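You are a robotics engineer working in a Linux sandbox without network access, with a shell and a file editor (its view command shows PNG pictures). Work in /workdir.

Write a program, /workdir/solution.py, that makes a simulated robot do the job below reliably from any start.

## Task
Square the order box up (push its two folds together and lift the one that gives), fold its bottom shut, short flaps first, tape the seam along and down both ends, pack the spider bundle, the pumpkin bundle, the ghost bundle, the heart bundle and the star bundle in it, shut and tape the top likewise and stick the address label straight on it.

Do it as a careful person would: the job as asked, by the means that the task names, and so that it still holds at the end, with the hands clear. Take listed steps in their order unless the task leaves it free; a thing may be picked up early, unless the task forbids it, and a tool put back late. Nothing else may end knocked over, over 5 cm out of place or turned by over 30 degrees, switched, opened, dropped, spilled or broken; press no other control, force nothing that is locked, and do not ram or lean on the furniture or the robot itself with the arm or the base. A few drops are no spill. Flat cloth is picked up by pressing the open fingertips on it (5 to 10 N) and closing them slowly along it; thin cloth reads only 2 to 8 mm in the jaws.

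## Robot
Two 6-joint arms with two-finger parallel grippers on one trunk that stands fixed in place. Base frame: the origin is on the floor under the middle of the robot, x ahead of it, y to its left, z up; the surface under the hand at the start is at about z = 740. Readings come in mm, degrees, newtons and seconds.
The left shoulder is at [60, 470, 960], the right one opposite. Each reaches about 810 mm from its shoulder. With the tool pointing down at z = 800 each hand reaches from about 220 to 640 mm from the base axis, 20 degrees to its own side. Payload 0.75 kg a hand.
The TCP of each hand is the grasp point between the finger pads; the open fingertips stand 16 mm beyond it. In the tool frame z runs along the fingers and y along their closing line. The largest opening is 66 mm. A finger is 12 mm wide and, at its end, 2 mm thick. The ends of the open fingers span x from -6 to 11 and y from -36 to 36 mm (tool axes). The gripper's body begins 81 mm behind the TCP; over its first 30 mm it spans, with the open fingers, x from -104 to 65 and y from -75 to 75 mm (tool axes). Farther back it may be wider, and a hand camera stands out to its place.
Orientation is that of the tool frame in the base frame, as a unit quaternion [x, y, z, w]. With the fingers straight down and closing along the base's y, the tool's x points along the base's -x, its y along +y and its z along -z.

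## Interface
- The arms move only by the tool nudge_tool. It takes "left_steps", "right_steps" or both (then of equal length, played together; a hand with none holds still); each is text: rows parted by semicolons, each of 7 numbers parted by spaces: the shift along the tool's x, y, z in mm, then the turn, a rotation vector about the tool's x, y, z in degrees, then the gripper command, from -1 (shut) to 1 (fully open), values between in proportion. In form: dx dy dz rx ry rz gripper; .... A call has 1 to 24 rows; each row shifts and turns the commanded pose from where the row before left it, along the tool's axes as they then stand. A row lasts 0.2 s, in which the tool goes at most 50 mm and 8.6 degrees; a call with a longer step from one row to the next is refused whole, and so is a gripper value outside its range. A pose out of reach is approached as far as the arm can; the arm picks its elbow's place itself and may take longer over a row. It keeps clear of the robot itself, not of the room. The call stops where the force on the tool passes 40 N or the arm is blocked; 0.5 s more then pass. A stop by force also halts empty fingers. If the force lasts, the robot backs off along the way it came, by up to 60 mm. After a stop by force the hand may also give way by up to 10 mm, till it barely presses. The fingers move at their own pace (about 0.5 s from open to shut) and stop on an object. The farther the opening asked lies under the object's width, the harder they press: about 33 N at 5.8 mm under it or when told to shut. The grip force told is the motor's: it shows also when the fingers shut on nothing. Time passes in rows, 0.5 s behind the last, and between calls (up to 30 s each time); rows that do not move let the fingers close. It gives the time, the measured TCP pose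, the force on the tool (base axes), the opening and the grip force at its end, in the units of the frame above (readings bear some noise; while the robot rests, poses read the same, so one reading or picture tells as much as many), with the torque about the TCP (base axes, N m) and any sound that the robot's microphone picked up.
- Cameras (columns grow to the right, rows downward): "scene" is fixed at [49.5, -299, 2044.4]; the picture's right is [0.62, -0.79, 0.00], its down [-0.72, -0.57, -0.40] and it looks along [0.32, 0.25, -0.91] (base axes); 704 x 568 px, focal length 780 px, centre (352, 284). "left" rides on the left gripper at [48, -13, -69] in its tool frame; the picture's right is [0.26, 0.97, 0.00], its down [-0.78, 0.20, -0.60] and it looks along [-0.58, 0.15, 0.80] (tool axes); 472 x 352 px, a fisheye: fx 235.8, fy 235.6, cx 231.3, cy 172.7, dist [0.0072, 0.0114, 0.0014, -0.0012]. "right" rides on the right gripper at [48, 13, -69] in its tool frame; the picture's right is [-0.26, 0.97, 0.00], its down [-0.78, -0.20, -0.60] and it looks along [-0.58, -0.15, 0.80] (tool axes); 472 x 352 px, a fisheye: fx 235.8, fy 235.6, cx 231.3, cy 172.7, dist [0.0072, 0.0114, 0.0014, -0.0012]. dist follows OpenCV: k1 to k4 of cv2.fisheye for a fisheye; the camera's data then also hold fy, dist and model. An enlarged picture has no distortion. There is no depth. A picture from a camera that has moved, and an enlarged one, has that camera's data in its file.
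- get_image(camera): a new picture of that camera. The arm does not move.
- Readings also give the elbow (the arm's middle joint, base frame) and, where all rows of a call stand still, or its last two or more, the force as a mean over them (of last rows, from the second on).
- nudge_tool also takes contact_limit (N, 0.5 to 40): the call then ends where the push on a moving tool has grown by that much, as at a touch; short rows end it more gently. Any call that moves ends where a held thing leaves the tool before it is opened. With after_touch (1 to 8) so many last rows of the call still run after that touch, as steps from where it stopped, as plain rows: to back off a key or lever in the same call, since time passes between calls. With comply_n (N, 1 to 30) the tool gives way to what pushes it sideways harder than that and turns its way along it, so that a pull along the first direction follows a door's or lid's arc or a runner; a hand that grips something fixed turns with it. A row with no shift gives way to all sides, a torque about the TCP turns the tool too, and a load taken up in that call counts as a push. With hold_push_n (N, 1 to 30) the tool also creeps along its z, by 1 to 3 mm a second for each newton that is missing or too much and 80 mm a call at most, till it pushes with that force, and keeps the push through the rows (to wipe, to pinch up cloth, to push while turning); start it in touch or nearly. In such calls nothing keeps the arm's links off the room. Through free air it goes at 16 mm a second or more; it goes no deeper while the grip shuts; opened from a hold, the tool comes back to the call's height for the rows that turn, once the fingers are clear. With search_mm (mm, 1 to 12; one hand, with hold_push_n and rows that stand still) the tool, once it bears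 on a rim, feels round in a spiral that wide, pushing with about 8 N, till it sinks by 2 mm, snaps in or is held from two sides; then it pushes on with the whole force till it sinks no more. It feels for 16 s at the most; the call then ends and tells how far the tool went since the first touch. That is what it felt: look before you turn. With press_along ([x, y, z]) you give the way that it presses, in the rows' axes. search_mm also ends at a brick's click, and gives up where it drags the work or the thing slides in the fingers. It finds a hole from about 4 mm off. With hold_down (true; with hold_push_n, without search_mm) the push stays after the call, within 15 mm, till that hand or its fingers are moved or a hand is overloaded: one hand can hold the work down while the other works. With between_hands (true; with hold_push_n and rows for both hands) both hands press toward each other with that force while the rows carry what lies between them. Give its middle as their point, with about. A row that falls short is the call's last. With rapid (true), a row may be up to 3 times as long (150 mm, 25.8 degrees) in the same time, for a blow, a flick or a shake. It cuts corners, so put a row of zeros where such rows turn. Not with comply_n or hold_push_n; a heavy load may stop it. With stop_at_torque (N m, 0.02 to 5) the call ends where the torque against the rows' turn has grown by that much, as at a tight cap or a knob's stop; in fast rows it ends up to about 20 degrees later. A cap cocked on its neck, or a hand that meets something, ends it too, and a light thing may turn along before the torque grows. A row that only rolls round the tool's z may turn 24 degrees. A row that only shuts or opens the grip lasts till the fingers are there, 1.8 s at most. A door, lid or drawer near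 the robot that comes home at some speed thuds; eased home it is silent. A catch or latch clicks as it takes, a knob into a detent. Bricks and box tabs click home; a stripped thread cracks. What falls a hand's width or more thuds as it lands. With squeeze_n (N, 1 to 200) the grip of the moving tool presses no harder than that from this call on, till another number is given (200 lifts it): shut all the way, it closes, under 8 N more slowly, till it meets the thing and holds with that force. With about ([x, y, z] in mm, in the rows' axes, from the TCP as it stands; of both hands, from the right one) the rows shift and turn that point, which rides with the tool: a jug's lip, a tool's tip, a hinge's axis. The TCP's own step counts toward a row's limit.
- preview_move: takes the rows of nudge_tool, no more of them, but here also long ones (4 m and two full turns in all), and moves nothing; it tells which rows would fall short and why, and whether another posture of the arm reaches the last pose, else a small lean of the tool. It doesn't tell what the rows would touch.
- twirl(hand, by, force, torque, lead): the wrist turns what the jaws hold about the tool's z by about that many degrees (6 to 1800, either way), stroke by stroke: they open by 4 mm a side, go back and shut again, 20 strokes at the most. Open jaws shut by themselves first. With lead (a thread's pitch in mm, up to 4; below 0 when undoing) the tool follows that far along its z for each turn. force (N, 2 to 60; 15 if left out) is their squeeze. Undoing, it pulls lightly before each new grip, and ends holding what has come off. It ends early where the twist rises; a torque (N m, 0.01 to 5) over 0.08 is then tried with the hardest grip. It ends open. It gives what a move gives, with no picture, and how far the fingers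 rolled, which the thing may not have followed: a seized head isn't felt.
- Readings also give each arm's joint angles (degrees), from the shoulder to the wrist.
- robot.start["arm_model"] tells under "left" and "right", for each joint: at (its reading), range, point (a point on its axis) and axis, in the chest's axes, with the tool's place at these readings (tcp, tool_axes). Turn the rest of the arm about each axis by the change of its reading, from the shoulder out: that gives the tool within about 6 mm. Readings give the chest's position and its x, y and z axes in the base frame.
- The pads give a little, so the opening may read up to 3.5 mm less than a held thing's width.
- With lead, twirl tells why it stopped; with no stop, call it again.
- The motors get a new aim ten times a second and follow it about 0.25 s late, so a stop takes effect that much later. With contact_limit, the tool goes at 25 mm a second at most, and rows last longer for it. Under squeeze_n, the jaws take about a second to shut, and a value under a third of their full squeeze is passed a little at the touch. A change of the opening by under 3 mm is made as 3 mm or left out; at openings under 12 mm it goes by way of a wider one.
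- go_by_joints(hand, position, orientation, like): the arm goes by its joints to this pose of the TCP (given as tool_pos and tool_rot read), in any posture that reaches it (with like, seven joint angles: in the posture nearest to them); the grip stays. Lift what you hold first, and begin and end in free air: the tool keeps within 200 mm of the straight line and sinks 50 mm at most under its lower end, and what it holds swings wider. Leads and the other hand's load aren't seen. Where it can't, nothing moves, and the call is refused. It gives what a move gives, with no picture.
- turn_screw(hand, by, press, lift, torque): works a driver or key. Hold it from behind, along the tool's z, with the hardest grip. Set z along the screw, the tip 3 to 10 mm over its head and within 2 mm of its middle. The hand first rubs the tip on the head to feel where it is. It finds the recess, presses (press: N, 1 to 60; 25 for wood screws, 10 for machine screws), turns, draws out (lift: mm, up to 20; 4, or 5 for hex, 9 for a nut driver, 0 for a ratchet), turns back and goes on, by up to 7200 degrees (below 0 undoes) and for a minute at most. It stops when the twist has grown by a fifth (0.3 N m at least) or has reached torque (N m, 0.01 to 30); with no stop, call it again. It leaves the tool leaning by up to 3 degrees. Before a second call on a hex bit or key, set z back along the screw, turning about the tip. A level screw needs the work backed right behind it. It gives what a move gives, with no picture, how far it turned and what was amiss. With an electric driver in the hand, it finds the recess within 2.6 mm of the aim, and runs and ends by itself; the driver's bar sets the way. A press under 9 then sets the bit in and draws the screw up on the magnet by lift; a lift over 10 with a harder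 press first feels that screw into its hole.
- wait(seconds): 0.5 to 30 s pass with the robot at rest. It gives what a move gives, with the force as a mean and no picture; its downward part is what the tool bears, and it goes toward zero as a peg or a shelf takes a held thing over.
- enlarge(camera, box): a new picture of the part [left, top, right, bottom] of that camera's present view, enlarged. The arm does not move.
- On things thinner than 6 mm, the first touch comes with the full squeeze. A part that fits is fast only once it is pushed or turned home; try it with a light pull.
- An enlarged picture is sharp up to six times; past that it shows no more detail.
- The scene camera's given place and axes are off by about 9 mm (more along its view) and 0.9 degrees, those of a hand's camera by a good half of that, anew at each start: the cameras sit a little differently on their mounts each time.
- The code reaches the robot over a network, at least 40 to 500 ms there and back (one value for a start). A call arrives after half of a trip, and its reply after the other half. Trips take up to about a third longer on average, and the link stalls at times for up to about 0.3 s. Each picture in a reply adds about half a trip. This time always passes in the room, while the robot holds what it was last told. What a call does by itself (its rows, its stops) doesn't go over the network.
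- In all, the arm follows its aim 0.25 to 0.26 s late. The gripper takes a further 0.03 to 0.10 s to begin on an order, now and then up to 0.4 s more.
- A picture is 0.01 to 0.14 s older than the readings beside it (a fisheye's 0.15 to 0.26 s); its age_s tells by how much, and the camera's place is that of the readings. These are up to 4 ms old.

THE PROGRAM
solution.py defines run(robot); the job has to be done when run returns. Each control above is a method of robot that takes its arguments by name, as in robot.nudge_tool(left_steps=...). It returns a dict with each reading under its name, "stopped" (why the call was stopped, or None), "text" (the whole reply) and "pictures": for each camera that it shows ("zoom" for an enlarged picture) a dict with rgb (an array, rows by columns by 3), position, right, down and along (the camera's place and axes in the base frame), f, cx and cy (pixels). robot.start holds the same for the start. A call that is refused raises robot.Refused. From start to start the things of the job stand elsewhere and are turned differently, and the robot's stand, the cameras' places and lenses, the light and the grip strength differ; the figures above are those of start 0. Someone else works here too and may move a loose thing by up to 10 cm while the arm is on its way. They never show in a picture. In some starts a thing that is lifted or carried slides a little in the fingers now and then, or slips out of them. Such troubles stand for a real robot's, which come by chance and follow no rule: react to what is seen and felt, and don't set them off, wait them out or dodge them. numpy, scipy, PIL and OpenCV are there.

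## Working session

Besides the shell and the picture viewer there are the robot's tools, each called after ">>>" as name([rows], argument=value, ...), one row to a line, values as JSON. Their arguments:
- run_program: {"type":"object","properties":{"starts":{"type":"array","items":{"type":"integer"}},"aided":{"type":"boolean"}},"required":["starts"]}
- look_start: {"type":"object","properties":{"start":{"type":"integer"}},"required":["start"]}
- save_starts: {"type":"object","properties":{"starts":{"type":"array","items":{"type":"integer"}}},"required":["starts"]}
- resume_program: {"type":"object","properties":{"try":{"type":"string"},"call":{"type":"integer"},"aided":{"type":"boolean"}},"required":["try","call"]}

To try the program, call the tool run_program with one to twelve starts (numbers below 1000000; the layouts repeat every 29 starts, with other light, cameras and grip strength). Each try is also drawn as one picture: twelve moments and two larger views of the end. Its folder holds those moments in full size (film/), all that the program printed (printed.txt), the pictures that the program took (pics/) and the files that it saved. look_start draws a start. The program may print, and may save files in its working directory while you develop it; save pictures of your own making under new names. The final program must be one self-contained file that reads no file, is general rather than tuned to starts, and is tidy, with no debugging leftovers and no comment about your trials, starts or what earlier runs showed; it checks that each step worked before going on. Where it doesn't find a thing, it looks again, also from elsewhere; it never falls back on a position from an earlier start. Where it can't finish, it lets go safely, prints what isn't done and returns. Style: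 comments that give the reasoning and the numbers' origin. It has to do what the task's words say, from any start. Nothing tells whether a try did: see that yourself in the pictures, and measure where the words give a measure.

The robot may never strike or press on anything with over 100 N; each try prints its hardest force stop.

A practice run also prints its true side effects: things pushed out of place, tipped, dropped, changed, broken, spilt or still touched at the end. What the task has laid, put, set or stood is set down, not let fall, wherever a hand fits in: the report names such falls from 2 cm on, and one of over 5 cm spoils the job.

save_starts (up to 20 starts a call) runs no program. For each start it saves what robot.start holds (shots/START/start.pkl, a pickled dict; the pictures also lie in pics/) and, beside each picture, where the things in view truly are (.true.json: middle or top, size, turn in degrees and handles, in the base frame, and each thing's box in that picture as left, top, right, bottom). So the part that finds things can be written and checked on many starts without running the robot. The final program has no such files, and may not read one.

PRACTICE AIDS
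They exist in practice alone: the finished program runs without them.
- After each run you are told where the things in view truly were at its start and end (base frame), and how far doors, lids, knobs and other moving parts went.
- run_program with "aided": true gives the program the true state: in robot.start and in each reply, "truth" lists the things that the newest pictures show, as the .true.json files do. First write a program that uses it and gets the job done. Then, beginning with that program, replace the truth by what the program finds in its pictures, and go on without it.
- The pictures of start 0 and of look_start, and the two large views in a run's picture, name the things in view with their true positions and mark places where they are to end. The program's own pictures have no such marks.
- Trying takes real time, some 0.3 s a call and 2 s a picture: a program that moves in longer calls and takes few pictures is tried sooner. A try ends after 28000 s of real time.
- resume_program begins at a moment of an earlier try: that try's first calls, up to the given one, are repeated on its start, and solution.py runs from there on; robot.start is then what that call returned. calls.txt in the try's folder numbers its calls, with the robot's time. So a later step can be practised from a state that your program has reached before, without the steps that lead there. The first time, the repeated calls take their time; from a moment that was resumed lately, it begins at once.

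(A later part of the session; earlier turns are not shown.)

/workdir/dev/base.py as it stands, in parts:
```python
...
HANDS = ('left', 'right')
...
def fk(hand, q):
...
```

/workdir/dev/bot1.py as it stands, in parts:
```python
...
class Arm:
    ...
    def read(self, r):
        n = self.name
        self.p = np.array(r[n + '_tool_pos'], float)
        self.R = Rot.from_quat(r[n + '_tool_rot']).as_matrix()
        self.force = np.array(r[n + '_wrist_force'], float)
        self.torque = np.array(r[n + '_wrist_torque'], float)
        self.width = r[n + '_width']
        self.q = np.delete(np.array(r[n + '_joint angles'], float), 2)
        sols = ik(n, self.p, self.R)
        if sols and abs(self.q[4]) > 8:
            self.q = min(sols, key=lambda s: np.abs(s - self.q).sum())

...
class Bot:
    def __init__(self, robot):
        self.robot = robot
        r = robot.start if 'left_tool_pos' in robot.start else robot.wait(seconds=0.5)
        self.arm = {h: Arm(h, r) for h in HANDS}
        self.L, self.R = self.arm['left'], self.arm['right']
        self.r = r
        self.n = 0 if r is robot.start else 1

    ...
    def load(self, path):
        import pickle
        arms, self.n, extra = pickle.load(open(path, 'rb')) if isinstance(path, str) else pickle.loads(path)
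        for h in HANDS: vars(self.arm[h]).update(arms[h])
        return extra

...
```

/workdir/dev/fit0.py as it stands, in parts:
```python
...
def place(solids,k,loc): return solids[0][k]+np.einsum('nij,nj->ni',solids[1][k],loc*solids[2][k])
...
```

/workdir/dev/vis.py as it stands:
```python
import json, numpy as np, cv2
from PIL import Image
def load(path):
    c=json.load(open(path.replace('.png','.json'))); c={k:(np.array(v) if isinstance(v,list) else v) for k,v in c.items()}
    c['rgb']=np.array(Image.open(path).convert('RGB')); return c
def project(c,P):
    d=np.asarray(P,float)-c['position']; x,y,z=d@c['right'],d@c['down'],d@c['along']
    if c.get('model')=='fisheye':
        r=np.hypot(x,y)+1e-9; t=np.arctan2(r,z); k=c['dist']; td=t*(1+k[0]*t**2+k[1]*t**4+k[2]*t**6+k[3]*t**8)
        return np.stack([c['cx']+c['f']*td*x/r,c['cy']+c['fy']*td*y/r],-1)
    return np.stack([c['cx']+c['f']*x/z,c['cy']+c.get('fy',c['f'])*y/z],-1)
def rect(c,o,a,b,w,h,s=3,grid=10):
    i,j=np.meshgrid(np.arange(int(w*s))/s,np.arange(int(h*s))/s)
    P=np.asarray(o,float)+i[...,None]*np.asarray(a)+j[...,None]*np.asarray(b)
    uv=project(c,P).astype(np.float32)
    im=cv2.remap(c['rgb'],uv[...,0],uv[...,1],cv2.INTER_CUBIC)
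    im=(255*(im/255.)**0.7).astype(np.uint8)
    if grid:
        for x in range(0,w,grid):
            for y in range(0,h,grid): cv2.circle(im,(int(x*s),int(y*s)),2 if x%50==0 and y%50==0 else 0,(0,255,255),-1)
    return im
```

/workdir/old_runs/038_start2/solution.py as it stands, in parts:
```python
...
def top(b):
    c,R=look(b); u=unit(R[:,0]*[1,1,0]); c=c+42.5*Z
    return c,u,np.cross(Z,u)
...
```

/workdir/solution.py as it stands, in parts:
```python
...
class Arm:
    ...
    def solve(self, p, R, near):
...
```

```bash
cd /workdir; python3 - <<'E'
import json,numpy as np,math
for n in range(29):
    T={}
    for c in('scene','left','right'):
        for t in json.load(open(f'shots/{n}/pics/000_{c}.true.json'))['things']: T[t['name']]=t
    i=T['order box inside']; a=math.radians(i['yaw']); u=np.array([math.cos(a),math.sin(a)]); v=np.array([-u[1],u[0]]); m=np.array(i['top'][:2])+40*v+75*u
    b=T.get('order picking board'); g=T.get('red tape gun'); l=T.get('address label')
    s=''
    if b:
        a=math.radians(b['yaw']); R=np.array([[math.cos(a),-math.sin(a)],[math.sin(a),math.cos(a)]]); C=np.array(b['centre'][:2])+np.array([[x*95,y*140] for x in(-1,1) for y in(-1,1)])@R.T; C=C[np.argsort(C[:,1])][:2]
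        s='board %s %4d right corners %s'%(np.array(b['centre'][:2]).astype(int),b['yaw'],C.astype(int).tolist())
    print(n,'flat mid',m.astype(int),int(i['yaw']),s,'gun',g and (g['centre'][:2],g['yaw']),'label',l and (l['centre'][:2],l['yaw']))
E
python3 dev/top.py 0 5 7 9 12 20 >/dev/null 2>&1; tail -12 dev/top.py
```

```text
0 flat mid [472 -97] -78 board [468 226]  -96 right corners [[597, 116], [318, 146]] gun None label ([652.0, -268.0], -90.0)
1 flat mid [484 -94] -96 board [562 211]   92 right corners [[425, 111], [705, 120]] gun None label ([665.0, -248.0], -103.0)
2 flat mid [ 433 -165] -102 board [358 233]    8 right corners [[283, 81], [471, 107]] gun None label ([649.0, -312.0], -86.0)
3 flat mid [ 426 -190] -107 board [455 187]  -95 right corners [[586, 80], [307, 104]] gun None label ([624.0, -300.0], -93.0)
4 flat mid [ 446 -161] -110 board [445 195]  -90 right corners [[305, 99], [585, 100]] gun None label ([647.0, -310.0], -60.0)
5 flat mid [ 360 -122] -117 board [394 204]  -92 right corners [[530, 104], [250, 113]] gun None label ([570.0, -317.0], -56.0)
6 flat mid [ 416 -131] -107 board [455 190]  -89 right corners [[316, 92], [596, 97]] gun None label ([608.0, -302.0], -87.0)
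7 flat mid [ 443 -255] -111 board [510  63]  -98 right corners [[635, -50], [358, -11]] gun None label ([623.0, -391.0], -89.0)
8 flat mid [ 412 -282] -120 board [439  93]  -91 right corners [[577, -4], [297, 0]] gun None label ([639.0, -380.0], -88.0)
9 flat mid [ 479 -193] -159 board [347 152] -179 right corners [[254, 10], [444, 13]] gun None label ([632.0, -390.0], -90.0)
10 flat mid [ 405 -161] -101 board [412 163]   90 right corners [[552, 67], [272, 68]] gun None label ([601.0, -364.0], -91.0)
11 flat mid [417 -72] -90 board [395 295]  -90 right corners [[535, 200], [255, 200]] gun None label ([571.0, -184.0], -96.0)
12 flat mid [ 471 -187] -96 board [442 179]  104 right corners [[329, 52], [600, 120]] gun None label ([610.0, -295.0], -96.0)
13 flat mid [498 -75] -89 board [512 238]  -91 right corners [[650, 140], [370, 145]] gun None label ([655.0, -239.0], -103.0)
14 flat mid [ 476 -139] -95 board [497 188]  -89 right corners [[358, 90], [638, 95]] gun None label ([665.0, -283.0], -90.0)
15 flat mid [464 -90] -110 board [451 254]  -94 right corners [[584, 149], [304, 168]] gun None label ([639.0, -268.0], -87.0)
16 flat mid [ 456 -156] -82  gun None label ([629.0, -278.0], -91.0)
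17 flat mid [ 446 -180] -88 board [372 209]  171 right corners [[443, 55], [256, 85]] gun None label ([628.0, -270.0], -93.0)
18 flat mid [ 415 -164] -109 board [408 211]  -90 right corners [[268, 115], [548, 116]] gun None label ([590.0, -318.0], -88.0)
19 flat mid [462 -83] -91 board [450 241]  -97 right corners [[577, 129], [299, 163]] gun None label ([654.0, -234.0], -113.0)
20 flat mid [ 382 -256] -113 board [436  98]  -91 right corners [[574, 0], [294, 5]] gun None label ([579.0, -416.0], -68.0)
21 flat mid [ 504 -120] -70 board [437 207]  -88 right corners [[300, 107], [580, 116]] gun None label ([652.0, -331.0], -89.0)
22 flat mid [476 -55] -118 board [413 264]   95 right corners [[281, 157], [560, 181]] gun None label ([614.0, -194.0], -109.0)
23 flat mid [ 418 -141] -121 board [357 259]    6 right corners [[277, 109], [466, 129]] gun None label ([612.0, -294.0], -96.0)
24 flat mid [ 365 -190] -109 board [418 155]  -87 right corners [[283, 52], [562, 67]] gun None label ([590.0, -340.0], -78.0)
25 flat mid [358 -22] -114 board [386 296]  -90 right corners [[526, 201], [246, 201]] gun None label ([569.0, -200.0], -100.0)
26 flat mid [ 424 -216] -97 board [478 131]  105 right corners [[367, 3], [637, 75]] gun None label ([629.0, -368.0], -77.0)
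27 flat mid [480 -80] -87 board [464 244]  -88 right corners [[327, 144], [607, 153]] gun None label ([703.0, -240.0], -104.0)
28 flat mid [459 -76] -89 board [456 258]  -90 right corners [[596, 163], [316, 163]] gun None label ([619.0, -249.0], -96.0)
import sys; sys.path.insert(0,'dev')
from vis import *
ims=[]
for s in map(int,sys.argv[1:]):
    c=load(f'shots/{s}/pics/000_scene.png')
    im=rect(c,[850,500,740],[0,-1,0],[-1,0,0],1250,750,0.42,0)
    for x in range(200,900,100):
        for y in range(-700,501,100): cv2.circle(im,(int((500-y)*.42),int((850-x)*.42)),3 if (x,y)==(400,-100) else 1,(255,0,0) if (x,y)==(400,-100) else (0,0,255),-1)
    cv2.putText(im,str(s),(5,20),0,0.7,(255,255,0),2)
    ims.append(im)
while len(ims)%4: ims.append(ims[0]*0)
Image.fromarray(np.vstack([np.hstack(ims[i:i+4]) for i in range(0,len(ims),4)])).save('v/a.png')
```

View /workdir/v/a.png

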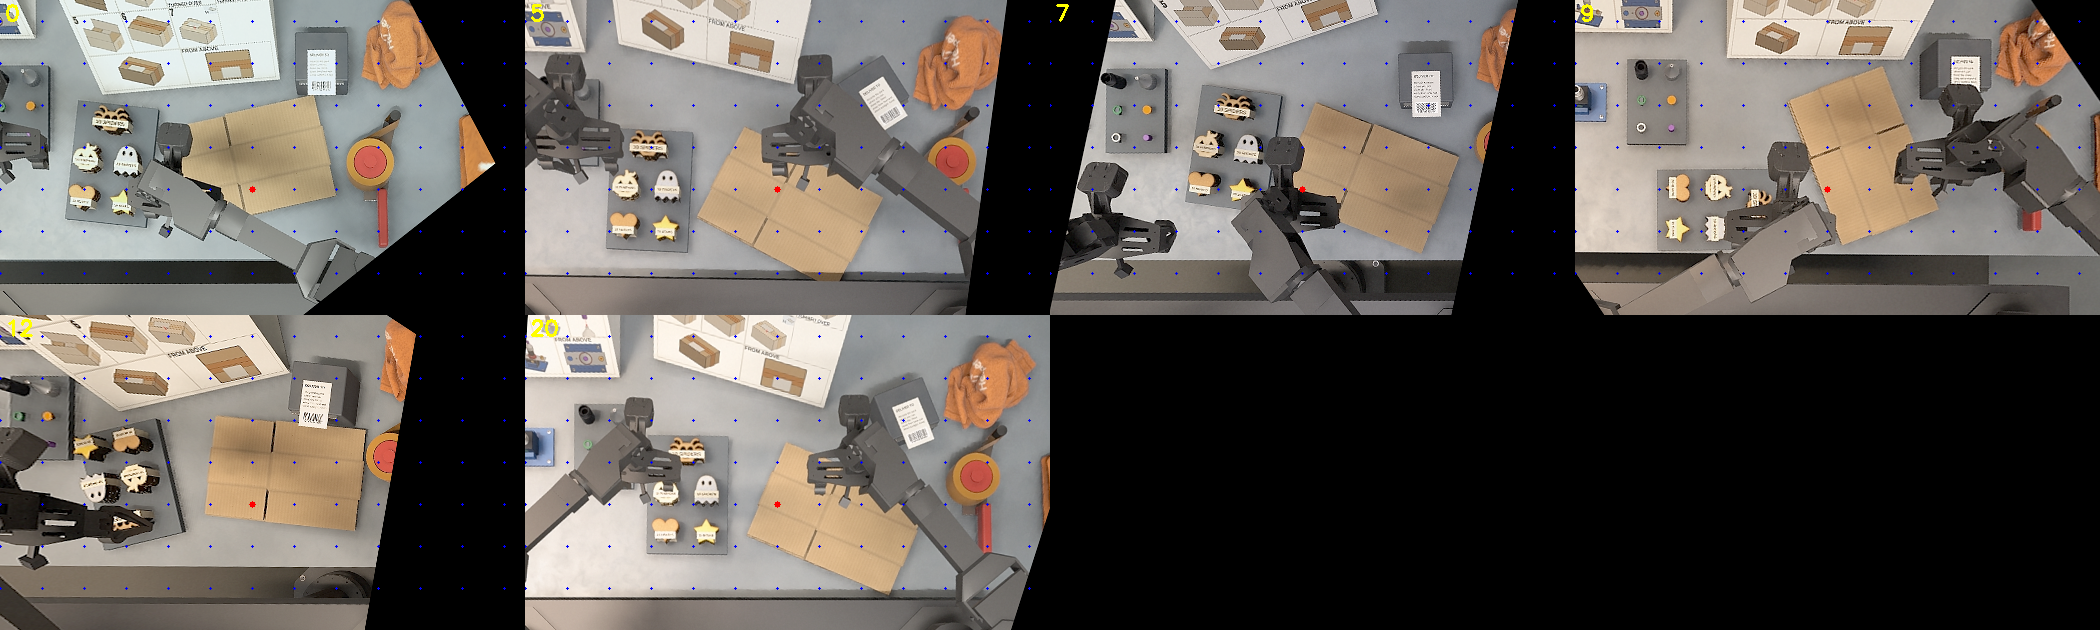

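```bash
cd /workdir
python3 - <<'E'
import pickle,sys; sys.path.insert(0,'dev')
from base import *
E=[]
for n in range(29):
    s=pickle.load(open(f'shots/{n}/start.pkl','rb'))
    if n==0: print([k for k in s]); print(s['arm_model']['left'] if 0 else '')
    for h in HANDS:
        q=np.delete(np.array(s[h+'_joint angles']),2); p,R,_,_=fk(h,q); E.append(p-s[h+'_tool_pos'])
    if n%4==0: print(n,s['chest position'],s['left_tool_pos'],s['right_tool_pos'],s['left_joint angles'],s['right_joint angles'],s['left_width'])
print(np.abs(E).max(0))
z=[(pickle.load(open(f'shots/{n}/start.pkl','rb'))) for n in range(29)]
print('min z',min(min(s['left_tool_pos'][2],s['right_tool_pos'][2]) for s in z),'min q4',min(min(s['left_joint angles'][5],s['right_joint angles'][5]) for s in z))
print('min dist',min(np.linalg.norm(np.subtract(s['left_tool_pos'],s['right_tool_pos'])) for s in z))
E
```

```text
['stopped', 'text', 'time', 'left_tool_pos', 'left_tool_rot', 'left_wrist_force', 'left_wrist_torque', 'left_width', 'left_grasp_force', 'left_joint angles', 'left_elbow', 'right_tool_pos', 'right_tool_rot', 'right_wrist_force', 'right_wrist_torque', 'right_width', 'right_grasp_force', 'right_joint angles', 'right_elbow', 'chest position', 'chest axes', 'pictures', 'arm_model']

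0 [-0.0, -0.0, 959.9] [378.1, 268.6, 1035.9] [287.1, -38.7, 1051.6] [32.4, 3.9, 0.0, 89.8, 0.0, 87.0, 32.3] [62.2, 28.5, 0.0, 50.7, 0.0, 101.7, 62.1] 65.9
4 [0.1, 0.0, 960.0] [320.4, 150.8, 1041.6] [329.6, -128.5, 1032.7] [50.8, 10.8, 0.0, 79.7, 0.0, 90.3, 50.7] [51.7, 15.5, 0.0, 74.6, 0.0, 90.6, 51.6] 66.0
8 [-0.1, 0.1, 960.0] [272.7, 99.2, 1069.0] [311.1, -167.8, 1073.6] [60.2, 14.2, 0.0, 69.5, 0.0, 97.0, 60.0] [50.2, 7.1, 0.0, 78.5, 0.1, 95.1, 50.1] 66.0
12 [-0.1, 0.1, 960.0] [388.2, 155.9, 978.4] [341.8, -90.6, 1003.1] [43.8, 20.2, 0.0, 78.0, 0.0, 82.5, 43.7] [53.4, 23.7, 0.0, 67.8, 0.1, 89.2, 53.3] 66.0
16 [0.1, -0.0, 960.0] [305.9, 736.1, 1001.6] [334.6, -116.4, 1014.7] [-47.2, 2.9, 0.0, 97.7, 0.0, 81.4, -47.2] [52.2, 18.2, 0.0, 74.0, 0.0, 88.6, 52.1] 66.0
20 [0.0, -0.1, 960.0] [388.0, 154.8, 975.6] [359.0, -214.8, 1047.4] [43.9, 20.5, 0.0, 78.1, 0.0, 82.2, 43.7] [40.5, 6.9, 0.0, 83.8, -0.1, 89.9, 40.4] 65.9
24 [0.1, -0.0, 960.2] [367.8, 198.1, 1012.3] [326.1, -138.3, 1016.0] [41.4, 10.9, 0.0, 85.1, 0.1, 84.8, 41.3] [51.3, 13.6, 0.0, 80.6, 0.0, 86.5, 51.2] 66.0
28 [0.1, -0.1, 960.2] [424.6, 310.1, 1013.4] [343.2, -85.2, 1013.7] [23.7, 8.4, 0.0, 88.3, 0.0, 84.0, 23.6] [53.6, 24.9, 0.0, 64.0, 0.0, 91.9, 53.5] 65.9
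[0.8 0.8 0.9]
min z 970.6 min q4 76.6
min dist 246.4187289959917
```

```bash
cd /workdir; cat > src/1_base.py <<'E'
import itertools
import math
import re
from typing import NamedTuple

import cv2
import numpy as np
from scipy.spatial.transform import Rotation

X, Y, Z = np.eye(3)
ZERO = np.zeros(3)
HANDS = ('left', 'right')
TABLE = 740.0


class Trouble(Exception):
    """A step did not go as planned."""


class OutOfReach(Trouble):
    """No posture of the arm gives a pose; nothing has moved."""


# ---------------------------------------------------------------- geometry

def norm(v):
    return np.linalg.norm(v, axis=-1)


def unit(v):
    v = np.asarray(v, float)
    return v / norm(v)[..., None]


def sin(deg):
    return np.sin(np.radians(deg))


def cos(deg):
    return np.cos(np.radians(deg))


def wrap(deg, period=360):
    return (deg + period / 2) % period - period / 2


def heading(deg):
    return np.array([cos(deg), sin(deg), 0.0])


def yaw_of(v):
    return math.degrees(math.atan2(v[1], v[0]))


def level(v):
    return np.asarray(v, float) * [1, 1, 0]


def turn(vector):
    """The rotation matrix of a rotation vector."""
    return cv2.Rodrigues(np.radians(np.asarray(vector, float)))[0]


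def turn_of(R):
    """The rotation vector of a rotation matrix."""
    return np.degrees(Rotation.from_matrix(R).as_rotvec())


def spin(axis, deg):
    """Rotation matrices about the coordinate axis 0, 1 or 2, for any array of angles."""
    i, j = (axis + 1) % 3, (axis + 2) % 3
    R = np.zeros(np.shape(deg) + (3, 3))
    R[..., axis, axis] = 1
    R[..., i, i] = R[..., j, j] = cos(deg)
    R[..., j, i], R[..., i, j] = sin(deg), -sin(deg)
    return R


def frame(z, x=None, y=None):
    """Tool axes with the fingers along z, and x or y as near as may be to the one given."""
    z = unit(z)
    y = unit(np.cross(z, x if y is None else np.cross(y, z)))
    return np.column_stack([np.cross(y, z), y, z])


def leaning(*leans):
    """The fingers' direction when the wrist leans from the vertical by (level direction, angle) pairs."""
    return unit(-Z - sum(d * sin(a) / cos(a) for d, a in leans))


class Pose(NamedTuple):
    """A pose of the point between the fingertips, the opening (None: as it is) and the push to exert."""
    p: np.ndarray
    R: np.ndarray
    gap: float = None
    push: np.ndarray = ZERO

    def moved(self, shift):
        return self._replace(p=self.p + shift)

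    def but(self, **changes):
        return self._replace(**changes)

    def toward(self, other, t):
        return Pose(self.p + (other.p - self.p) * t, self.R @ turn(t * turn_of(self.R.T @ other.R)),
                    self.gap if other.gap is None else other.gap, self.push + (other.push - self.push) * t)

    def steps_to(self, other, mm, deg):
        return math.ceil(max(norm(other.p - self.p) / mm, norm(turn_of(self.R.T @ other.R)) / deg, 1))


class Solids(NamedTuple):
    """Cuboids: their middles, axes and half sizes."""
    middle: np.ndarray
    axes: np.ndarray
    half: np.ndarray

    @staticmethod
    def of(items):
        return Solids(*(np.array(column, float) for column in zip(*items)))

    def placed(self, p, R):
        return Solids(p + self.middle @ R.T, R @ self.axes, self.half)

    def plus(self, other):
        return Solids(*(np.concatenate(pair) for pair in zip(self, other)))

    def distance(self, points):
        """From each point to the nearest cuboid; below 0 inside."""
        out = np.abs((points.reshape(-1, 3) - self.middle[:, None]) @ self.axes) - self.half[:, None]
        return (norm(np.maximum(out, 0)) + np.minimum(out.max(-1), 0)).min(0).reshape(points.shape[:-1])

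    def depth(self, eye, rays):
        """How far each ray goes to the first cuboid; infinite if it misses them all."""
        start = (eye - self.middle)[:, None] @ self.axes
        along = rays.reshape(-1, 3) @ self.axes + 1e-12
        a, b = (-self.half[:, None] - start) / along, (self.half[:, None] - start) / along
        enter, leave = np.minimum(a, b).max(-1), np.maximum(a, b).min(-1)
        return np.where((enter < leave) & (enter > 0), enter, np.inf).min(0).reshape(rays.shape[:-1])


# ---------------------------------------------------------------- the arms' build

# Lengths and ranges as robot.start["arm_model"] gives them. The fingertips are 16 mm beyond the TCP.
SIDE = {'left': 1, 'right': -1}
SHOULDER = {hand: np.array([60.0, 470.0 * SIDE[hand], 960.0]) for hand in HANDS}
UPPER_ARM, FOREARM, TIP, HAND = np.array([60.0, 0.0, 300.0]), 300.0, 16.0, 215.7
# The wrist's bend is kept on its positive side: rows that pass through zero there shift the command.
RANGE = np.array([[-175, 175], [-104, 70], [2, 178], [-175, 175], [6, 126], [-175, 175]], float)
TOOL_AXES = spin(1, 90)
OPEN = 66.0


def links(hand, q):
    """Elbow, wrist, fingertip and tool axes for any array of six joint angles."""
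    s = -SIDE[hand]
    upper = spin(2, s * q[..., 0]) @ spin(1, q[..., 1])
    lower = upper @ spin(1, q[..., 2] - 90)
    R = lower @ spin(0, s * q[..., 3]) @ spin(1, q[..., 4]) @ spin(0, s * q[..., 5]) @ TOOL_AXES
    elbow = SHOULDER[hand] + upper @ UPPER_ARM
    wrist = elbow + FOREARM * lower[..., 0]
    return elbow, wrist, wrist + HAND * R[..., 2], R


def forward(hand, q):
    return Pose(*links(hand, q)[2:])


def inverse(hand, pose):
    """The joint angles for a pose, or None where the arm is too short (5 mm are kept in hand)."""
    s, upper, offset = -SIDE[hand], norm(UPPER_ARM), yaw_of(UPPER_ARM[[2, 0]])
    w = pose.p - HAND * pose.R[:, 2] - SHOULDER[hand]
    d = norm(w)
    if not 120 < d < upper + FOREARM - 5:
        return None
    q1 = math.degrees(math.acos(w[2] / d) - math.acos((upper ** 2 + d * d - FOREARM ** 2) / (2 * upper * d))) - offset
    q2 = 180 + offset - math.degrees(math.acos((upper ** 2 + FOREARM ** 2 - d * d) / (2 * upper * FOREARM)))
    M = (spin(2, yaw_of(w)) @ spin(1, q1 + q2 - 90)).T @ pose.R @ TOOL_AXES.T
    return np.array([s * yaw_of(w), q1, q2, s * yaw_of([-M[2, 0], M[1, 0]]),
                     math.degrees(math.acos(np.clip(M[0, 0], -1, 1))), s * yaw_of([M[0, 2], M[0, 1]])])


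def spare(q):
    """Degrees to the nearest end of a joint's range."""
    return -math.inf if q is None else float(np.minimum(q - RANGE[:, 0], RANGE[:, 1] - q).min())


# The hand as balls (x, y, z, radius; tool axes, from the fingertips), after the spans in its description:
# a finger (y from its pad), then the rail, the fisheye camera, the second camera, motor and wrist.
FINGER_BALLS = np.array([[0, 1, -5, 6], [2, 5, -18, 9], [5, 10, -34, 12], [7, 16, -52, 17], [9, 18, -76, 20]], float)
BODY_BALLS = np.array([[0, y, -119, 23] for y in (-53, -26, 0, 26, 53)]
                      + [[46, 0, -94, 25], [-45, 0, -145, 18], [-86, 0, -132, 26], [0, 0, -155, 40], [0, 0, -212, 40]], float)


def balls(hand, q, gap, load=None):
    """Middles and radii of balls that cover the arm, its hand and what that holds."""
    elbow, wrist, p, R = links(hand, q)
    finger = FINGER_BALLS + [0, gap / 2, 0, 0]
    tool = np.vstack([finger, finger * [1, -1, 1, 1], BODY_BALLS] + ([] if load is None else [load]))
    t = np.linspace(0.14, 1, 7)[:, None]
    arm = [a[..., None, :] + (b - a)[..., None, :] * t for a, b in ((wrist, elbow), (elbow, SHOULDER[hand]))]
    middles = np.concatenate([p[..., None, :] + tool[:, :3] @ np.swapaxes(R, -1, -2), *arm], axis=-2)
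    return middles, np.r_[tool[:, 3], [38] * 7, [52] * 7]


E
cat > src/2_vision.py <<'E'
# ---------------------------------------------------------------- pictures

class View:
    """A picture with its lens. An 'eye' is the camera's Pose, its axes right, down and along."""

    def __init__(self, camera, picture):
        self.camera = camera
        self.rgb = cv2.GaussianBlur(picture['rgb'].astype(np.float32), (0, 0), 0.7)
        u, _, v = np.linalg.svd(np.column_stack([picture['right'], picture['down'], picture['along']]))
        self.told = Pose(np.array(picture['position'], float), u @ v)
        self.focal = np.array([picture['f'], picture.get('fy', picture['f'])])
        self.centre = np.array([picture['cx'], picture['cy']])
        self.bulge = [*picture['dist'][::-1], 1] if picture.get('model') == 'fisheye' else None
        self.eye = self.told
        self.joints = None
        self.free = np.ones(self.rgb.shape[:2], np.float32)

    def pixels(self, points, eye=None):
        eye = eye or self.eye
        d = (points - eye.p) @ eye.R
        if self.bulge is None:
            return self.centre + self.focal * d[..., :2] / np.maximum(d[..., 2:], 1)
        r = norm(d[..., :2])[..., None] + 1e-9
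        t = np.minimum(np.arctan2(r, d[..., 2:]), 1.6)
        return self.centre + self.focal * d[..., :2] / r * t * np.polyval(self.bulge, t * t)

    def rays(self, pixels, eye=None):
        a = (pixels - self.centre) / self.focal
        r = norm(a)[..., None] + 1e-9
        t = np.arctan(r)
        if self.bulge is not None:
            for _ in range(4):
                t = np.minimum(r, 1.6) / np.polyval(self.bulge, t * t)
        return np.concatenate([a / r * np.sin(t), np.cos(t)], axis=-1) @ (eye or self.eye).R.T

    def hide(self, points, grow):
        """Mark the hull of these points as showing the robot."""
        hull = np.zeros(self.free.shape, np.uint8)
        cv2.fillConvexPoly(hull, cv2.convexHull(self.pixels(points, self.told).round().astype(np.int32)), 1)
        self.free[cv2.dilate(hull, np.ones((grow, grow), np.uint8)) > 0] = 0

    def hide_balls(self, middles, radii):
        off = middles - self.eye.p
        for px, size, ahead in zip(self.pixels(middles), radii / norm(off), unit(off) @ self.eye.R[:, 2]):
            if ahead > 0.2:
                cv2.circle(self.free, tuple(px.round().astype(int)), int(self.focal[0] * min(size, 0.8)), 0, -1)

    def sample(self, pixels):
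        """Colours at an array of pixels; NaN outside the picture and on the robot."""
        pixels = pixels.astype(np.float32)
        colour, free = (cv2.remap(image, pixels[..., 0], pixels[..., 1], cv2.INTER_LINEAR) for image in (self.rgb, self.free))
        return np.where(free[..., None] > 0.99, colour, np.nan)


def log_ratio(rgb, a, b):
    """Ratios of channels hardly change with shade; the 8 grey levels calm the noise in the dark."""
    return np.log((rgb[..., a] + 8) / (rgb[..., b] + 8))


def ramp(value, low, high):
    return np.clip((value - low) / (high - low), 0, 1)


def card_like(rgb):
    """ln(red/blue) is within 0.25 of zero for the grey table under any light, and 0.5 to 1 for card."""
    return ramp(log_ratio(rgb, 0, 2), 0.1, 0.6)


class Outline(NamedTuple):
    """Points on a model's outline: on which solid, where on it, and their pixels and outward normals."""
    solid: np.ndarray
    spot: np.ndarray
    pixel: np.ndarray
    normal: np.ndarray

    def points(self, solids):
        return solids.middle[self.solid] + (solids.axes[self.solid] @ self.spot[..., None])[..., 0]

    def only(self, keep):
        return Outline(*(column[keep] for column in self))


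def outline_of(solids, view, eye, spacing=8):
    """Sample every edge of the solids, and keep what has solid on one side in the picture and none on the other."""
    rows = []
    for k, half in enumerate(solids.half):
        for a in range(3):
            n = int(2 * half[a] / spacing)
            for signs in itertools.product((-1, 1), repeat=2):
                spot = np.roll(np.column_stack([(np.arange(n) * 2 + 1) / max(n, 1) - 1, np.tile(signs, (n, 1))]), a, axis=1)
                rows.append(np.column_stack([np.full(n, k), np.full(n, a), spot * half]))
    rows = np.vstack(rows)
    solid, axis = rows[:, :2].astype(int).T
    points = Outline(solid, rows[:, 2:], None, None).points(solids)
    pixel = view.pixels(points, eye)
    normal = unit((view.pixels(points + solids.axes[solid, :, axis], eye) - pixel)[:, ::-1] * [1, -1] + 1e-9)
    line = Outline(solid, rows[:, 2:], pixel, normal).only(np.isfinite(view.sample(pixel[None])[0, :, 0]))
    if not len(line.solid):
        return line
    probes = line.pixel[:, None] + np.array([-4, -0.4, 0.4, 4])[:, None] * line.normal[:, None]
    covered = np.isfinite(solids.depth(eye.p, view.rays(probes, eye)))
    inward = (covered == [0, 0, 1, 1]).all(1)
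    line.normal[inward] *= -1
    return line.only(inward | (covered == [1, 1, 0, 0]).all(1))


def find_edges(view, line, likeness, reach):
    """Move each outline point along its normal to the nearest step from the thing to something else."""
    s = np.arange(-reach - 3, reach + 3.1, 0.5)
    rgb = view.sample(line.pixel[:, None] + s[:, None] * line.normal[:, None])
    windows = np.lib.stride_tricks.sliding_window_view(rgb, 13, axis=1)
    inner, outer = windows[..., :4].mean(-1), windows[..., -4:].mean(-1)
    step = np.nan_to_num(likeness(inner) - likeness(outer)) > 0.4
    # The edge lies where the colour is halfway between both sides: the area under the profile tells where.
    change = (inner - outer)[..., None]
    share = ((windows - outer[..., None]) * change).sum(2) / ((change ** 2).sum(2) + 1e-6)
    off = np.nan_to_num(share.sum(-1) / 2 - 3.25, nan=9)
    cost = np.where(step & (np.abs(off) < 0.6), np.abs(s[6:-6] + off), np.inf)
    rows, best = np.arange(len(cost)), cost.argmin(1)
    found = line._replace(pixel=line.pixel + (s[6:-6][best] + off[rows, best])[:, None] * line.normal)
    return found.only(np.isfinite(cost[rows, best]))


class Fit(NamedTuple):
    x: np.ndarray
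    covariance: np.ndarray
    points: int         # outline points in sight
    share: float        # the part of them that lies on an edge in the picture
    surprise: float     # how far the result is from the prior, as a squared Mahalanobis distance

    @property
    def good(self):
        return self.points > 25 and self.share > 0.6


def fit_outline(views, solids_at, eyes_at, likeness, prior, covariance, start=None, reaches=(20, 13, 8, 5, 3, 3)):
    """Bring a model's outline onto the edges in the views, weighed against a Gaussian prior on its parameters.

    The search for edges narrows from round to round, and what stays far off counts less and less.
    """
    x = np.array(prior if start is None else start, float)
    information = np.linalg.inv(covariance)
    for reach in reaches:
        solids, eyes = solids_at(x), eyes_at(x)
        lines = [outline_of(solids, view, eye) for view, eye in zip(views, eyes)]
        edges = [find_edges(view, line, likeness, reach) if len(line.solid) else line for view, line in zip(views, lines)]

        def misses(x):
            solids = solids_at(x)
            return np.concatenate([((view.pixels(edge.points(solids), eye) - edge.pixel) * edge.normal).sum(1)
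                                   for view, eye, edge in zip(views, eyes_at(x), edges)])

        miss = misses(x)
        slope = np.column_stack([(misses(x + 0.01 * e) - miss) / 0.01 for e in np.eye(len(x))])
        scale, step = max(reach / 4, 0.8), np.zeros(len(x))
        for _ in range(6):
            weight = 1 / (1 + ((miss + slope @ step) / scale) ** 2) / max(scale, 2) ** 2
            normal = slope.T @ (slope * weight[:, None]) + information
            step = -np.linalg.solve(normal, slope.T @ (weight * miss) + information @ (x - prior))
        x += step
    points = sum(len(line.solid) for line in lines)
    share = (np.abs(miss + slope @ step) < 1.5).sum() / max(points, 1)
    return Fit(x, np.linalg.inv(normal), points, share, (x - prior) @ information @ (x - prior))


def rough_shift(views, solids, middle, likeness, mm, deg):
    """Try shifts and turns of a thing on the table; gives (x, y, yaw) of the one whose outline shows best."""
    shifts = np.linspace(-mm, mm, 2 * math.ceil(mm / 7) + 1)
    shifts = np.array(list(itertools.product(shifts, shifts, [0])))
    yaws = np.linspace(-deg, deg, 2 * math.ceil(deg / 4) + 1)
    score = -0.02 * (norm(shifts) / mm)[None] - 0.02 * np.abs(yaws / deg)[:, None]
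    for view in views:
        line = outline_of(solids, view, view.eye, 16)
        if len(line.solid) < 5:
            continue
        points = line.points(solids)
        # Probes 6 mm to either side of the outline, fixed to the thing, bridge the gaps of the grid.
        aside = view.rays(line.pixel + line.normal) - view.rays(line.pixel)
        for i, yaw in enumerate(yaws):
            inner, outer = (likeness(view.sample(view.pixels(
                (points + side * unit(aside) - middle) @ spin(2, yaw).T + middle + shifts[:, None]))) for side in (-6, 6))
            score[i] += np.nan_to_num(inner - outer).mean(1)
    i, j = np.unravel_index(score.argmax(), score.shape)
    return np.array([*shifts[j, :2], yaws[i]])


class Plan:
    """Views laid onto a level plane, so that lengths and angles on it can be read off."""

    def __init__(self, views, middle, size, mm):
        self.mm, self.origin = mm, np.array([middle[0] - size[0] / 2, middle[1] - size[1] / 2, middle[2]])
        i, j = np.meshgrid(np.arange(0, size[0], mm), np.arange(0, size[1], mm))
        points = self.origin + np.stack([i, j, 0 * i], axis=-1)
        self.rgb, best = np.full(points.shape, np.nan, np.float32), np.zeros(i.shape)
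        for view in views:
            # Each point is taken from the view that looks down on it most steeply.
            rgb, steep = view.sample(view.pixels(points)), unit(view.eye.p - points)[..., 2]
            better = np.isfinite(rgb[..., 0]) & (steep > best)
            self.rgb[better], best[better] = rgb[better], steep[better]

    def point(self, column, row):
        return self.origin + [column * self.mm, row * self.mm, 0]

    def best_rectangle(self, likeness, size, yaws, rim):
        """Middle, yaw and score (1 at best) of the rectangle that is most like the thing, with a rim that is not."""
        image = np.nan_to_num(2 * likeness(self.rgb) - 1).astype(np.float32)
        r = int((norm(np.array(size)) / 2 + rim) / self.mm) + 1
        grid = np.stack(np.mgrid[-r:r + 1, -r:r + 1][::-1], axis=-1) * self.mm
        best = (None, None, -1)
        for yaw in yaws:
            out = (np.abs(grid @ spin(2, yaw)[:2, :2]) - np.array(size) / 2).max(-1)
            inside, around = out < 0, (out >= 0) & (out < rim)
            kernel = (inside / inside.sum() - around / around.sum()).astype(np.float32) / 2
            _, score, _, at = cv2.minMaxLoc(cv2.filter2D(image, -1, kernel, borderType=cv2.BORDER_CONSTANT))
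            if score > best[2]:
                best = (self.point(*at), yaw, score)
        return best


# ---------------------------------------------------------------- what is known of the robot's errors and the box

class Rig:
    """One Gaussian estimate of the errors in the readings, and of where the box stands.

    The box has known sizes and stands on a known table, so every picture of it measures the camera's true pose.
    For each arm: offsets of the six joints, shift and turn of the shoulder, shift and turn of the camera's mount.
    The spreads follow the robot's description (some mm, and 2 to 6 degrees at the hand, mostly from the wrist).
    """
    PART = {'left': np.arange(18), 'right': np.arange(18, 36), 'scene': np.arange(36, 42), 'box': np.arange(42, 45)}
    ARM_SPREAD = [0.8, 0.6, 0.6, 2.2, 1.8, 1.8, 4, 4, 4, 0.5, 0.8, 0.3, 4, 4, 4, 0.4, 0.4, 0.4]
    PLAY = 0.25     # degrees by which each joint may lie off its reading from one picture to the next

    def __init__(self):
        self.x = np.zeros(45)
        self.covariance = np.diag(np.array(2 * self.ARM_SPREAD + [9, 9, 14, 0.6, 0.6, 0.6] + [100, 100, 30], float) ** 2)

    def tool(self, hand, q, x=None):
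        """Where the fingertips truly are when the joints read q."""
        error = (self.x if x is None else x)[self.PART[hand]]
        pose, base = forward(hand, q + error[:6]), turn(error[9:12])
        return Pose(SHOULDER[hand] + error[6:9] + base @ (pose.p - SHOULDER[hand]), base @ pose.R)

    def joints(self, hand, pose):
        """What the joints will read when the fingertips truly are at this pose; None if it is out of reach."""
        error = self.x[self.PART[hand]]
        back = turn(-error[9:12])
        q = inverse(hand, Pose(SHOULDER[hand] + back @ (pose.p - SHOULDER[hand] - error[6:9]), back @ pose.R))
        return None if q is None else q - error[:6]

    def eye(self, view, x=None, play=0):
        error = (self.x if x is None else x)[self.PART[view.camera]]
        if view.camera == 'scene':
            return Pose(view.told.p + error[:3], turn(error[3:]) @ view.told.R)
        read, true = forward(view.camera, view.joints), self.tool(view.camera, view.joints + play, x)
        return Pose(true.p + true.R @ (read.R.T @ (view.told.p - read.p) + error[12:15]),
                    true.R @ turn(error[15:]) @ read.R.T @ view.told.R)

    def loosen_box(self, mm, deg):
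        part = self.PART['box']
        self.covariance[part, part] += np.array([mm, mm, deg]) ** 2


# The box, as measured in the pictures: inside 220 x 150, walls 90 high, flaps 75 long, card 3.5 thick.
# The long flaps are hinged one thickness farther out than the short ones, so that they lie on top.
HALF_LONG, HALF_WIDE, CARD, FLAP = 110.0, 75.0, 3.5, 75.0
LONG_HINGE, SHORT_HINGE = 46.5, 42.75       # from the walls' middle
FLAT = 2.0                                  # the angle between the walls of the flat box


class Box:
    """The box's shape. Its x runs along the long walls and its z toward the end that is being worked on.

    The flaps' angles (0 straight, 90 shut) go round: long at -y, short at +x, long at +y, short at -x.
    """

    def __init__(self):
        self.lying = True
        self.shear = FLAT
        self.flaps = np.zeros(4)
        self.far_flaps = 0.0

    def axes(self, yaw):
        return spin(2, yaw) @ spin(0, 90 if self.lying else 0)

    def middle(self, place, shear=None):
        """A lying box is placed by its lowest wall, which stays put while the others swing."""
        if self.lying:
            swing = heading(self.shear if shear is None else shear) * HALF_WIDE
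            return np.array([*place[:2], TABLE + CARD]) + self.axes(place[2]) @ swing
        return np.array([*place[:2], TABLE + LONG_HINGE + max(FLAP * cos(self.far_flaps) - 0.8, CARD / 2)])

    def panels(self, place, change=np.zeros(8)):
        """Walls and flaps at (x, y, yaw); change: of height, two tilts, shear and the four flaps."""
        shear = self.shear + change[3]
        across, items = heading(shear), []
        sides = ((-HALF_WIDE * across, X, HALF_LONG, LONG_HINGE), (HALF_LONG * X, across, HALF_WIDE, SHORT_HINGE),
                 (HALF_WIDE * across, -X, HALF_LONG, LONG_HINGE), (-HALF_LONG * X, -across, HALF_WIDE, SHORT_HINGE))
        for (inner, along, half, hinge), angle in zip(sides, self.flaps + change[4:]):
            out = np.array([along[1], -along[0], 0])
            wall = inner + out * CARD / 2
            items.append((wall, np.array([along, -out, Z]).T, (half + 1, CARD / 2, hinge - 0.5)))
            for end, a in ((Z, angle), (-Z, self.far_flaps)):
                way, face = end * cos(a) - out * sin(a), out * cos(a) + end * sin(a)
                items.append((wall + end * hinge + way * (FLAP - 0.6) / 2, np.array([along, face, way]).T,
                              (half - 2, CARD / 2, (FLAP - 0.6) / 2)))
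        return Solids.of(items).placed(self.middle(place, shear) + change[0] * Z,
                                       turn([change[1], change[2], 0]) @ self.axes(place[2]))


def fit_box(rig, box, views, search=None, shear=1.0, flaps=3.0, tilt=0.4):
    """Fit the box in the views and, if it is found, improve the rig's estimate and the box's shape.

    search: (mm, degrees) by which it may have moved; shear, flaps, tilt: the degrees by which these are unsure.
    """
    cameras = list(dict.fromkeys(view.camera for view in views))
    used = np.concatenate([Rig.PART[name] for name in ['box'] + cameras])
    n = len(used)
    extra = np.r_[0.7 + 2 * tilt, tilt, tilt, shear, np.broadcast_to(flaps, 4), [Rig.PLAY] * 6 * len(views)]
    if search:
        rig.loosen_box(search[0] / 2, search[1] / 2)
    covariance = np.diag(np.r_[np.zeros(n), extra ** 2])
    covariance[:n, :n] = rig.covariance[np.ix_(used, used)]
    prior = np.r_[rig.x[used], 0 * extra]
    cache = {}

    def solids_at(x):
        key = (*x[:3], *x[n:n + 8])
        if key not in cache:
            cache[key] = box.panels(x[:3], x[n:n + 8])
        return cache[key]

    def eyes_at(x):
        full = rig.x.copy()
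        full[used] = x[:n]
        return [rig.eye(view, full, play) for view, play in zip(views, x[n + 8:].reshape(-1, 6))]

    start = prior.copy()
    if search and search[0] > 8:
        start[:3] += rough_shift(views, solids_at(prior), np.r_[prior[:2], 0], card_like, *search)
    fit = fit_outline(views, solids_at, eyes_at, card_like, prior, covariance, start)
    if fit.good and fit.surprise < 60:
        # The rest of the estimate follows through its correlation with what was fitted.
        gain = rig.covariance[:, used] @ np.linalg.inv(covariance[:n, :n])
        rig.x += gain @ (fit.x - prior)[:n]
        rig.covariance += gain @ (fit.covariance - covariance)[:n, :n] @ gain.T
        box.shear += fit.x[n + 3]
        box.flaps = box.flaps + fit.x[n + 4:n + 8]
        for view, eye in zip(views, eyes_at(fit.x)):
            view.eye = eye
        return fit
    return fit._replace(share=min(fit.share, 0.6))


E
cat > src/3_motion.py <<'E'
# ---------------------------------------------------------------- moving

# The joints are soft. From comparing commands with readings: each stays behind its command by a dead band
# (degrees), sags under the arm's weight (degrees), and gives way to a load by its stiffness (N m / rad).
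DEAD_BAND = np.array([0.13, 0.92, 0.5, 0.2, 0.2, 0.35])
SAG = np.array([0.0, 0.85, 0.3, 0.0, 0.1, 0.0])
STIFFNESS = np.array([150.0, 265.0, 170.0, 70.0, 40.0, 12.0])
# Corners of a finger (tool axes, from the tip of its pad), to tell where it shows in its own camera.
FINGER_HULL = np.array([[x, y, z] for z, xs, back in ((1, (-7, 7), 4), (-46, (-9, 24), 22), (-64, (-10, 31), 42), (-101, (-12, 42), 50))
                        for x in xs for y in (-1, back)], float)


class Row(NamedTuple):
    """One step of an arm: the pose meant, its joint readings, the lead over friction, and the pose commanded."""
    aim: Pose
    joints: np.ndarray
    lead: np.ndarray
    command: Pose


class Arm:
    def __init__(self, hand, rig, reply):
        self.hand, self.rig = hand, rig
        self.load = None            # balls round what it holds
        self.contact = ZERO         # where it pushes, in the tool's axes from the fingertips
        self.read(reply)
        self.restart(self.width)

    def read(self, reply):
        R = Rotation.from_quat(reply[self.hand + '_tool_rot']).as_matrix()
        q = np.delete(np.array(reply[self.hand + '_joint angles'], float), 2)
        # The pose is told more finely than the joints.
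        fine = inverse(self.hand, Pose(reply[self.hand + '_tool_pos'] + TIP * R[:, 2], R))
        self.q = fine if fine is not None and np.abs(fine - q).max() < 0.3 else q
        self.width = reply[self.hand + '_width']
        self.force = np.array(reply[self.hand + '_wrist_force'], float)

    def restart(self, gap, sag=SAG):
        """Take the command, which is never told, to be what holds the arm where it is."""
        self.sag = SAG.copy()
        self.row = Row(self.pose.but(gap=gap), self.q, np.zeros(6), forward(self.hand, self.q - sag))

    @property
    def pose(self):
        return self.rig.tool(self.hand, self.q)

    @property
    def aim(self):
        """The last pose asked for, by the newest estimate of the rig."""
        return self.rig.tool(self.hand, self.row.joints).but(gap=self.row.aim.gap, push=self.row.aim.push)

    def balls(self, q=None, gap=None):
        return balls(self.hand, (self.q if q is None else q) + self.rig.x[Rig.PART[self.hand][:6]],
                     self.row.aim.gap if gap is None else gap, self.load)

    def reaches(self, *poses, degrees=5):
        joints = [self.rig.joints(self.hand, pose) for pose in poses]
        return all(spare(q) > degrees for q in joints) and (np.abs(np.diff(joints, axis=0)) < 120).all()

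    def row_to(self, aim, last, q=None):
        """Command beyond the aim by the dead band, against the sag, and by what the push will bend the arm."""
        q = self.rig.joints(self.hand, aim) if q is None else q
        if spare(q) < 1.5 or np.abs(q - last.joints).max() > 90:
            raise OutOfReach(f'the {self.hand} hand cannot get to {aim.p.round()}')
        lead = np.clip(last.lead + 8 * (q - last.joints), -DEAD_BAND, DEAD_BAND)
        _, _, p, R = links(self.hand, q + 0.01 * np.eye(7, 6))
        point = p + R @ self.contact
        torque = (point[:6] - point[6]) @ aim.push / 1000 / math.radians(0.01)
        return Row(aim, q, lead, forward(self.hand, q + lead - self.sag + np.degrees(torque / STIFFNESS)))

    def learn(self):
        """After a move through free air, what is left between aim and reading is sag."""
        self.sag = self.sag + 0.8 * (self.q - self.row.joints)
        if np.abs(self.sag - SAG).max() > 3.5:
            self.restart(self.row.aim.gap)


class Stopped(Trouble):
    """The robot ended a call early, by force or because something left the fingers."""


class Motion:
    """Both arms, moved in true coordinates."""

    def __init__(self, robot, rig):
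        self.robot, self.rig = robot, rig
        self.arm = {hand: Arm(hand, rig, robot.start) for hand in HANDS}
        self.sounds = []
        self.random = np.random.default_rng(0)

    def call(self, name, **arguments):
        reply = getattr(self.robot, name)(**arguments)
        if 'left_tool_pos' in reply:
            for arm in self.arm.values():
                arm.read(reply)
        self.sounds += re.findall(r'heard: (.*)', reply['text'])
        return reply

    def go(self, mm=25, deg=6, rest=0, touching=False, **paths):
        """Move one hand or both in straight lines through a pose or a list of poses, by so many mm and degrees a row."""
        paths = {hand: [path] if isinstance(path, Pose) else path for hand, path in paths.items()}
        rows = {hand: [self.arm[hand].row._replace(aim=self.arm[hand].aim)] for hand in paths}
        for goals in zip(*paths.values()):
            starts = [rows[hand][-1].aim for hand in paths]
            # A push grows by 5 N a row at the most.
            n = max(max(a.steps_to(b, mm, deg), math.ceil(norm(b.push - a.push) / 5)) for a, b in zip(starts, goals))
            for hand, a, b in zip(paths, starts, goals):
                for k in range(1, n + 1):
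                    rows[hand].append(self.arm[hand].row_to(a.toward(b, k / n), rows[hand][-1]))
        self.play({hand: path[1:] + path[-1:] * rest for hand, path in rows.items()}, touching)

    def play(self, paths, touching):
        """Send rows, split where a step would pass the robot's limits of 50 mm and 8.6 degrees."""
        steps, last = [], {hand: self.arm[hand].row for hand in paths}
        for rows in zip(*paths.values()):
            n = max(last[hand].command.steps_to(row.command, 45, 8.4) for hand, row in zip(paths, rows))
            steps += [{hand: row._replace(command=last[hand].command.toward(row.command, k / n))
                       for hand, row in zip(paths, rows)} for k in range(1, n + 1)]
            last = steps[-1]
        for first in range(0, len(steps), 24):
            text = {hand: [] for hand in paths}
            for step in steps[first:first + 24]:
                for hand, row in step.items():
                    a, b = self.arm[hand].row.command, row.command
                    shift = a.R.T @ (b.p - a.p - TIP * (b.R[:, 2] - a.R[:, 2]))
                    grip = np.clip(2 * row.aim.gap / OPEN - 1, -1, 1)
                    text[hand].append(' '.join(f'{v:.3f}' for v in (*shift, *turn_of(a.R.T @ b.R), grip)))
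                    self.arm[hand].row = row
            reply = self.call('nudge_tool', **{hand + '_steps': '; '.join(rows) for hand, rows in text.items()})
            if reply['stopped']:
                for hand in paths:
                    self.arm[hand].restart(self.arm[hand].row.aim.gap, sag=0)
                raise Stopped(reply['stopped'])
        if not touching:
            for hand in paths:
                self.arm[hand].learn()

    def settle(self, *hands, mm=1.2):
        """Take up what the last move through free air has left over."""
        for _ in range(3):
            arms = [self.arm[hand] for hand in hands if norm(self.arm[hand].pose.p - self.arm[hand].aim.p) > mm]
            if not arms:
                return
            for arm in arms:
                arm.row = arm.row._replace(lead=np.clip(arm.row.lead + 8 * (arm.row.joints - arm.q), -DEAD_BAND, DEAD_BAND))
            self.go(**{arm.hand: arm.aim for arm in arms})

    def grip(self, **gaps):
        """Open or shut, and give the fingers their half second and the 0.4 s by which they may start late."""
        self.go(rest=3, touching=True, **{hand: self.arm[hand].aim.but(gap=gap) for hand, gap in gaps.items()})

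    def clearance(self, hand, q, things, gap=None):
        """For each posture, the least gap from the arm to the things and to the other arm."""
        middles, radii = self.arm[hand].balls(q, gap)
        others, other_radii = self.arm['right' if hand == 'left' else 'left'].balls()
        between = (norm(middles[..., None, :] - others) - other_radii).min(-1) - 15
        return (np.minimum(things.distance(middles[..., :-3, :]), between[..., :-3]) - radii[:-3]).min(-1)

    def route(self, hand, goal, things, gap):
        """Joint postures from here to the goal that keep clear of the things: straight, else by one or two random stops."""
        start = self.arm[hand].row.joints
        ends = self.clearance(hand, np.array([start, goal]), things, gap)

        def line(a, b):
            return np.linspace(a, b, int(np.abs((b - a) / [2, 2, 2.5, 4, 4, 5]).max()) + 2)[1:]

        def clear(path):
            # 25 mm are kept, but near the ends no more than these have.
            away = [np.abs((path - end) * [1, 1, 1, 0.4, 0.5, 0.2]).max(1) for end in (start, goal)]
            need = np.minimum(25, np.minimum(ends[0] - 3 + away[0], ends[1] - 3 + away[1]))
            return (self.clearance(hand, path, things, gap) > need).all()

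        def by(*stops):
            points = [start, *stops, goal]
            return np.vstack([line(a, b) for a, b in zip(points, points[1:])])

        def stop(near, scale):
            raised = near + scale * (self.random.normal(size=6) * [15, 10, 12, 20, 15, 20] + [0, -12, -8, 0, 0, 0])
            return np.clip(raised, RANGE[:, 0] + 5, RANGE[:, 1] - 5)

        if clear(by()):
            return by()
        for scale in (0.4, 0.7, 1.0, 1.5, 2.0):
            tries = [by(stop(start + (goal - start) * self.random.random(), scale)) for _ in range(25)]
            tries += [by(stop(start, scale), stop(goal, scale)) for _ in range(25)]
            for path in sorted(tries, key=len):
                if clear(path):
                    return path
        raise OutOfReach(f'the {hand} hand finds no free way')

    def travel(self, hand, pose, things, pace=2):
        """Go to a pose by the joints, round the things. The path has a posture every 2 degrees; pace of them make a row."""
        arm, goal = self.arm[hand], self.rig.joints(hand, pose)
        if spare(goal) < 2:
            raise OutOfReach(f'the {hand} hand cannot get to {pose.p.round()}')
        gap = arm.row.aim.gap if pose.gap is None else pose.gap
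        rows = [arm.row]
        for q in self.route(hand, goal, things, max(gap, arm.row.aim.gap))[::-pace][::-1]:
            rows.append(arm.row_to(self.rig.tool(hand, q).but(gap=gap), rows[-1], q))
        self.play({hand: rows[1:] + rows[-1:]}, False)

    def view(self, camera, around=None):
        """A picture, with the robot's parts masked out. Around a point, the scene camera's is enlarged to 520 mm."""
        picture = self.robot.start['pictures']['scene']
        if camera == 'scene' and around is not None:
            whole = View(camera, picture)
            middle = whole.pixels(around, self.rig.eye(whole))
            half = 260 * whole.focal[0] / norm(around - whole.told.p) * np.array([1, 0.81])
            middle = np.clip(middle, half, whole.free.shape[::-1] - half)
            reply = self.call('enlarge', camera=camera, box=[round(v) for v in (*(middle - half), *(middle + half))])
        else:
            reply = self.call('get_image', camera=camera)
        view = View(camera, next(iter(reply['pictures'].values())))
        if camera != 'scene':
            arm = self.arm[camera]
            view.joints, read = arm.q, forward(camera, arm.q)
            for side in (-1, 1):
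                corners = (FINGER_HULL + [0, arm.width / 2, 0]) * [1, side, 1]
                edges = corners[:, None, None] + (corners[None, :, None] - corners[:, None, None]) * np.linspace(0, 1, 6)[:, None]
                view.hide(read.p + edges.reshape(-1, 3) @ read.R.T, 13)
            view.free[view.rays(np.stack(np.indices(view.free.shape)[::-1], axis=-1)) @ view.told.R[:, 2] < cos(58)] = 0
        view.eye = self.rig.eye(view)
        for hand, arm in self.arm.items():
            middles, radii = arm.balls()
            if hand != camera:
                view.hide_balls(middles, radii + 14)
        return view


E
cat > build.sh <<'E'
#!/bin/sh
# ./build.sh [extra dev files]: src + dev hooks -> solution.py ;  ./build.sh final: src alone
cd /workdir
if [ "$1" = final ]; then cat src/*.py > solution.py; else cat src/*.py dev/hooks.py "$@" > solution.py; fi
python3 -m py_compile solution.py
E
chmod +x build.sh
```

```text
(no output)
```

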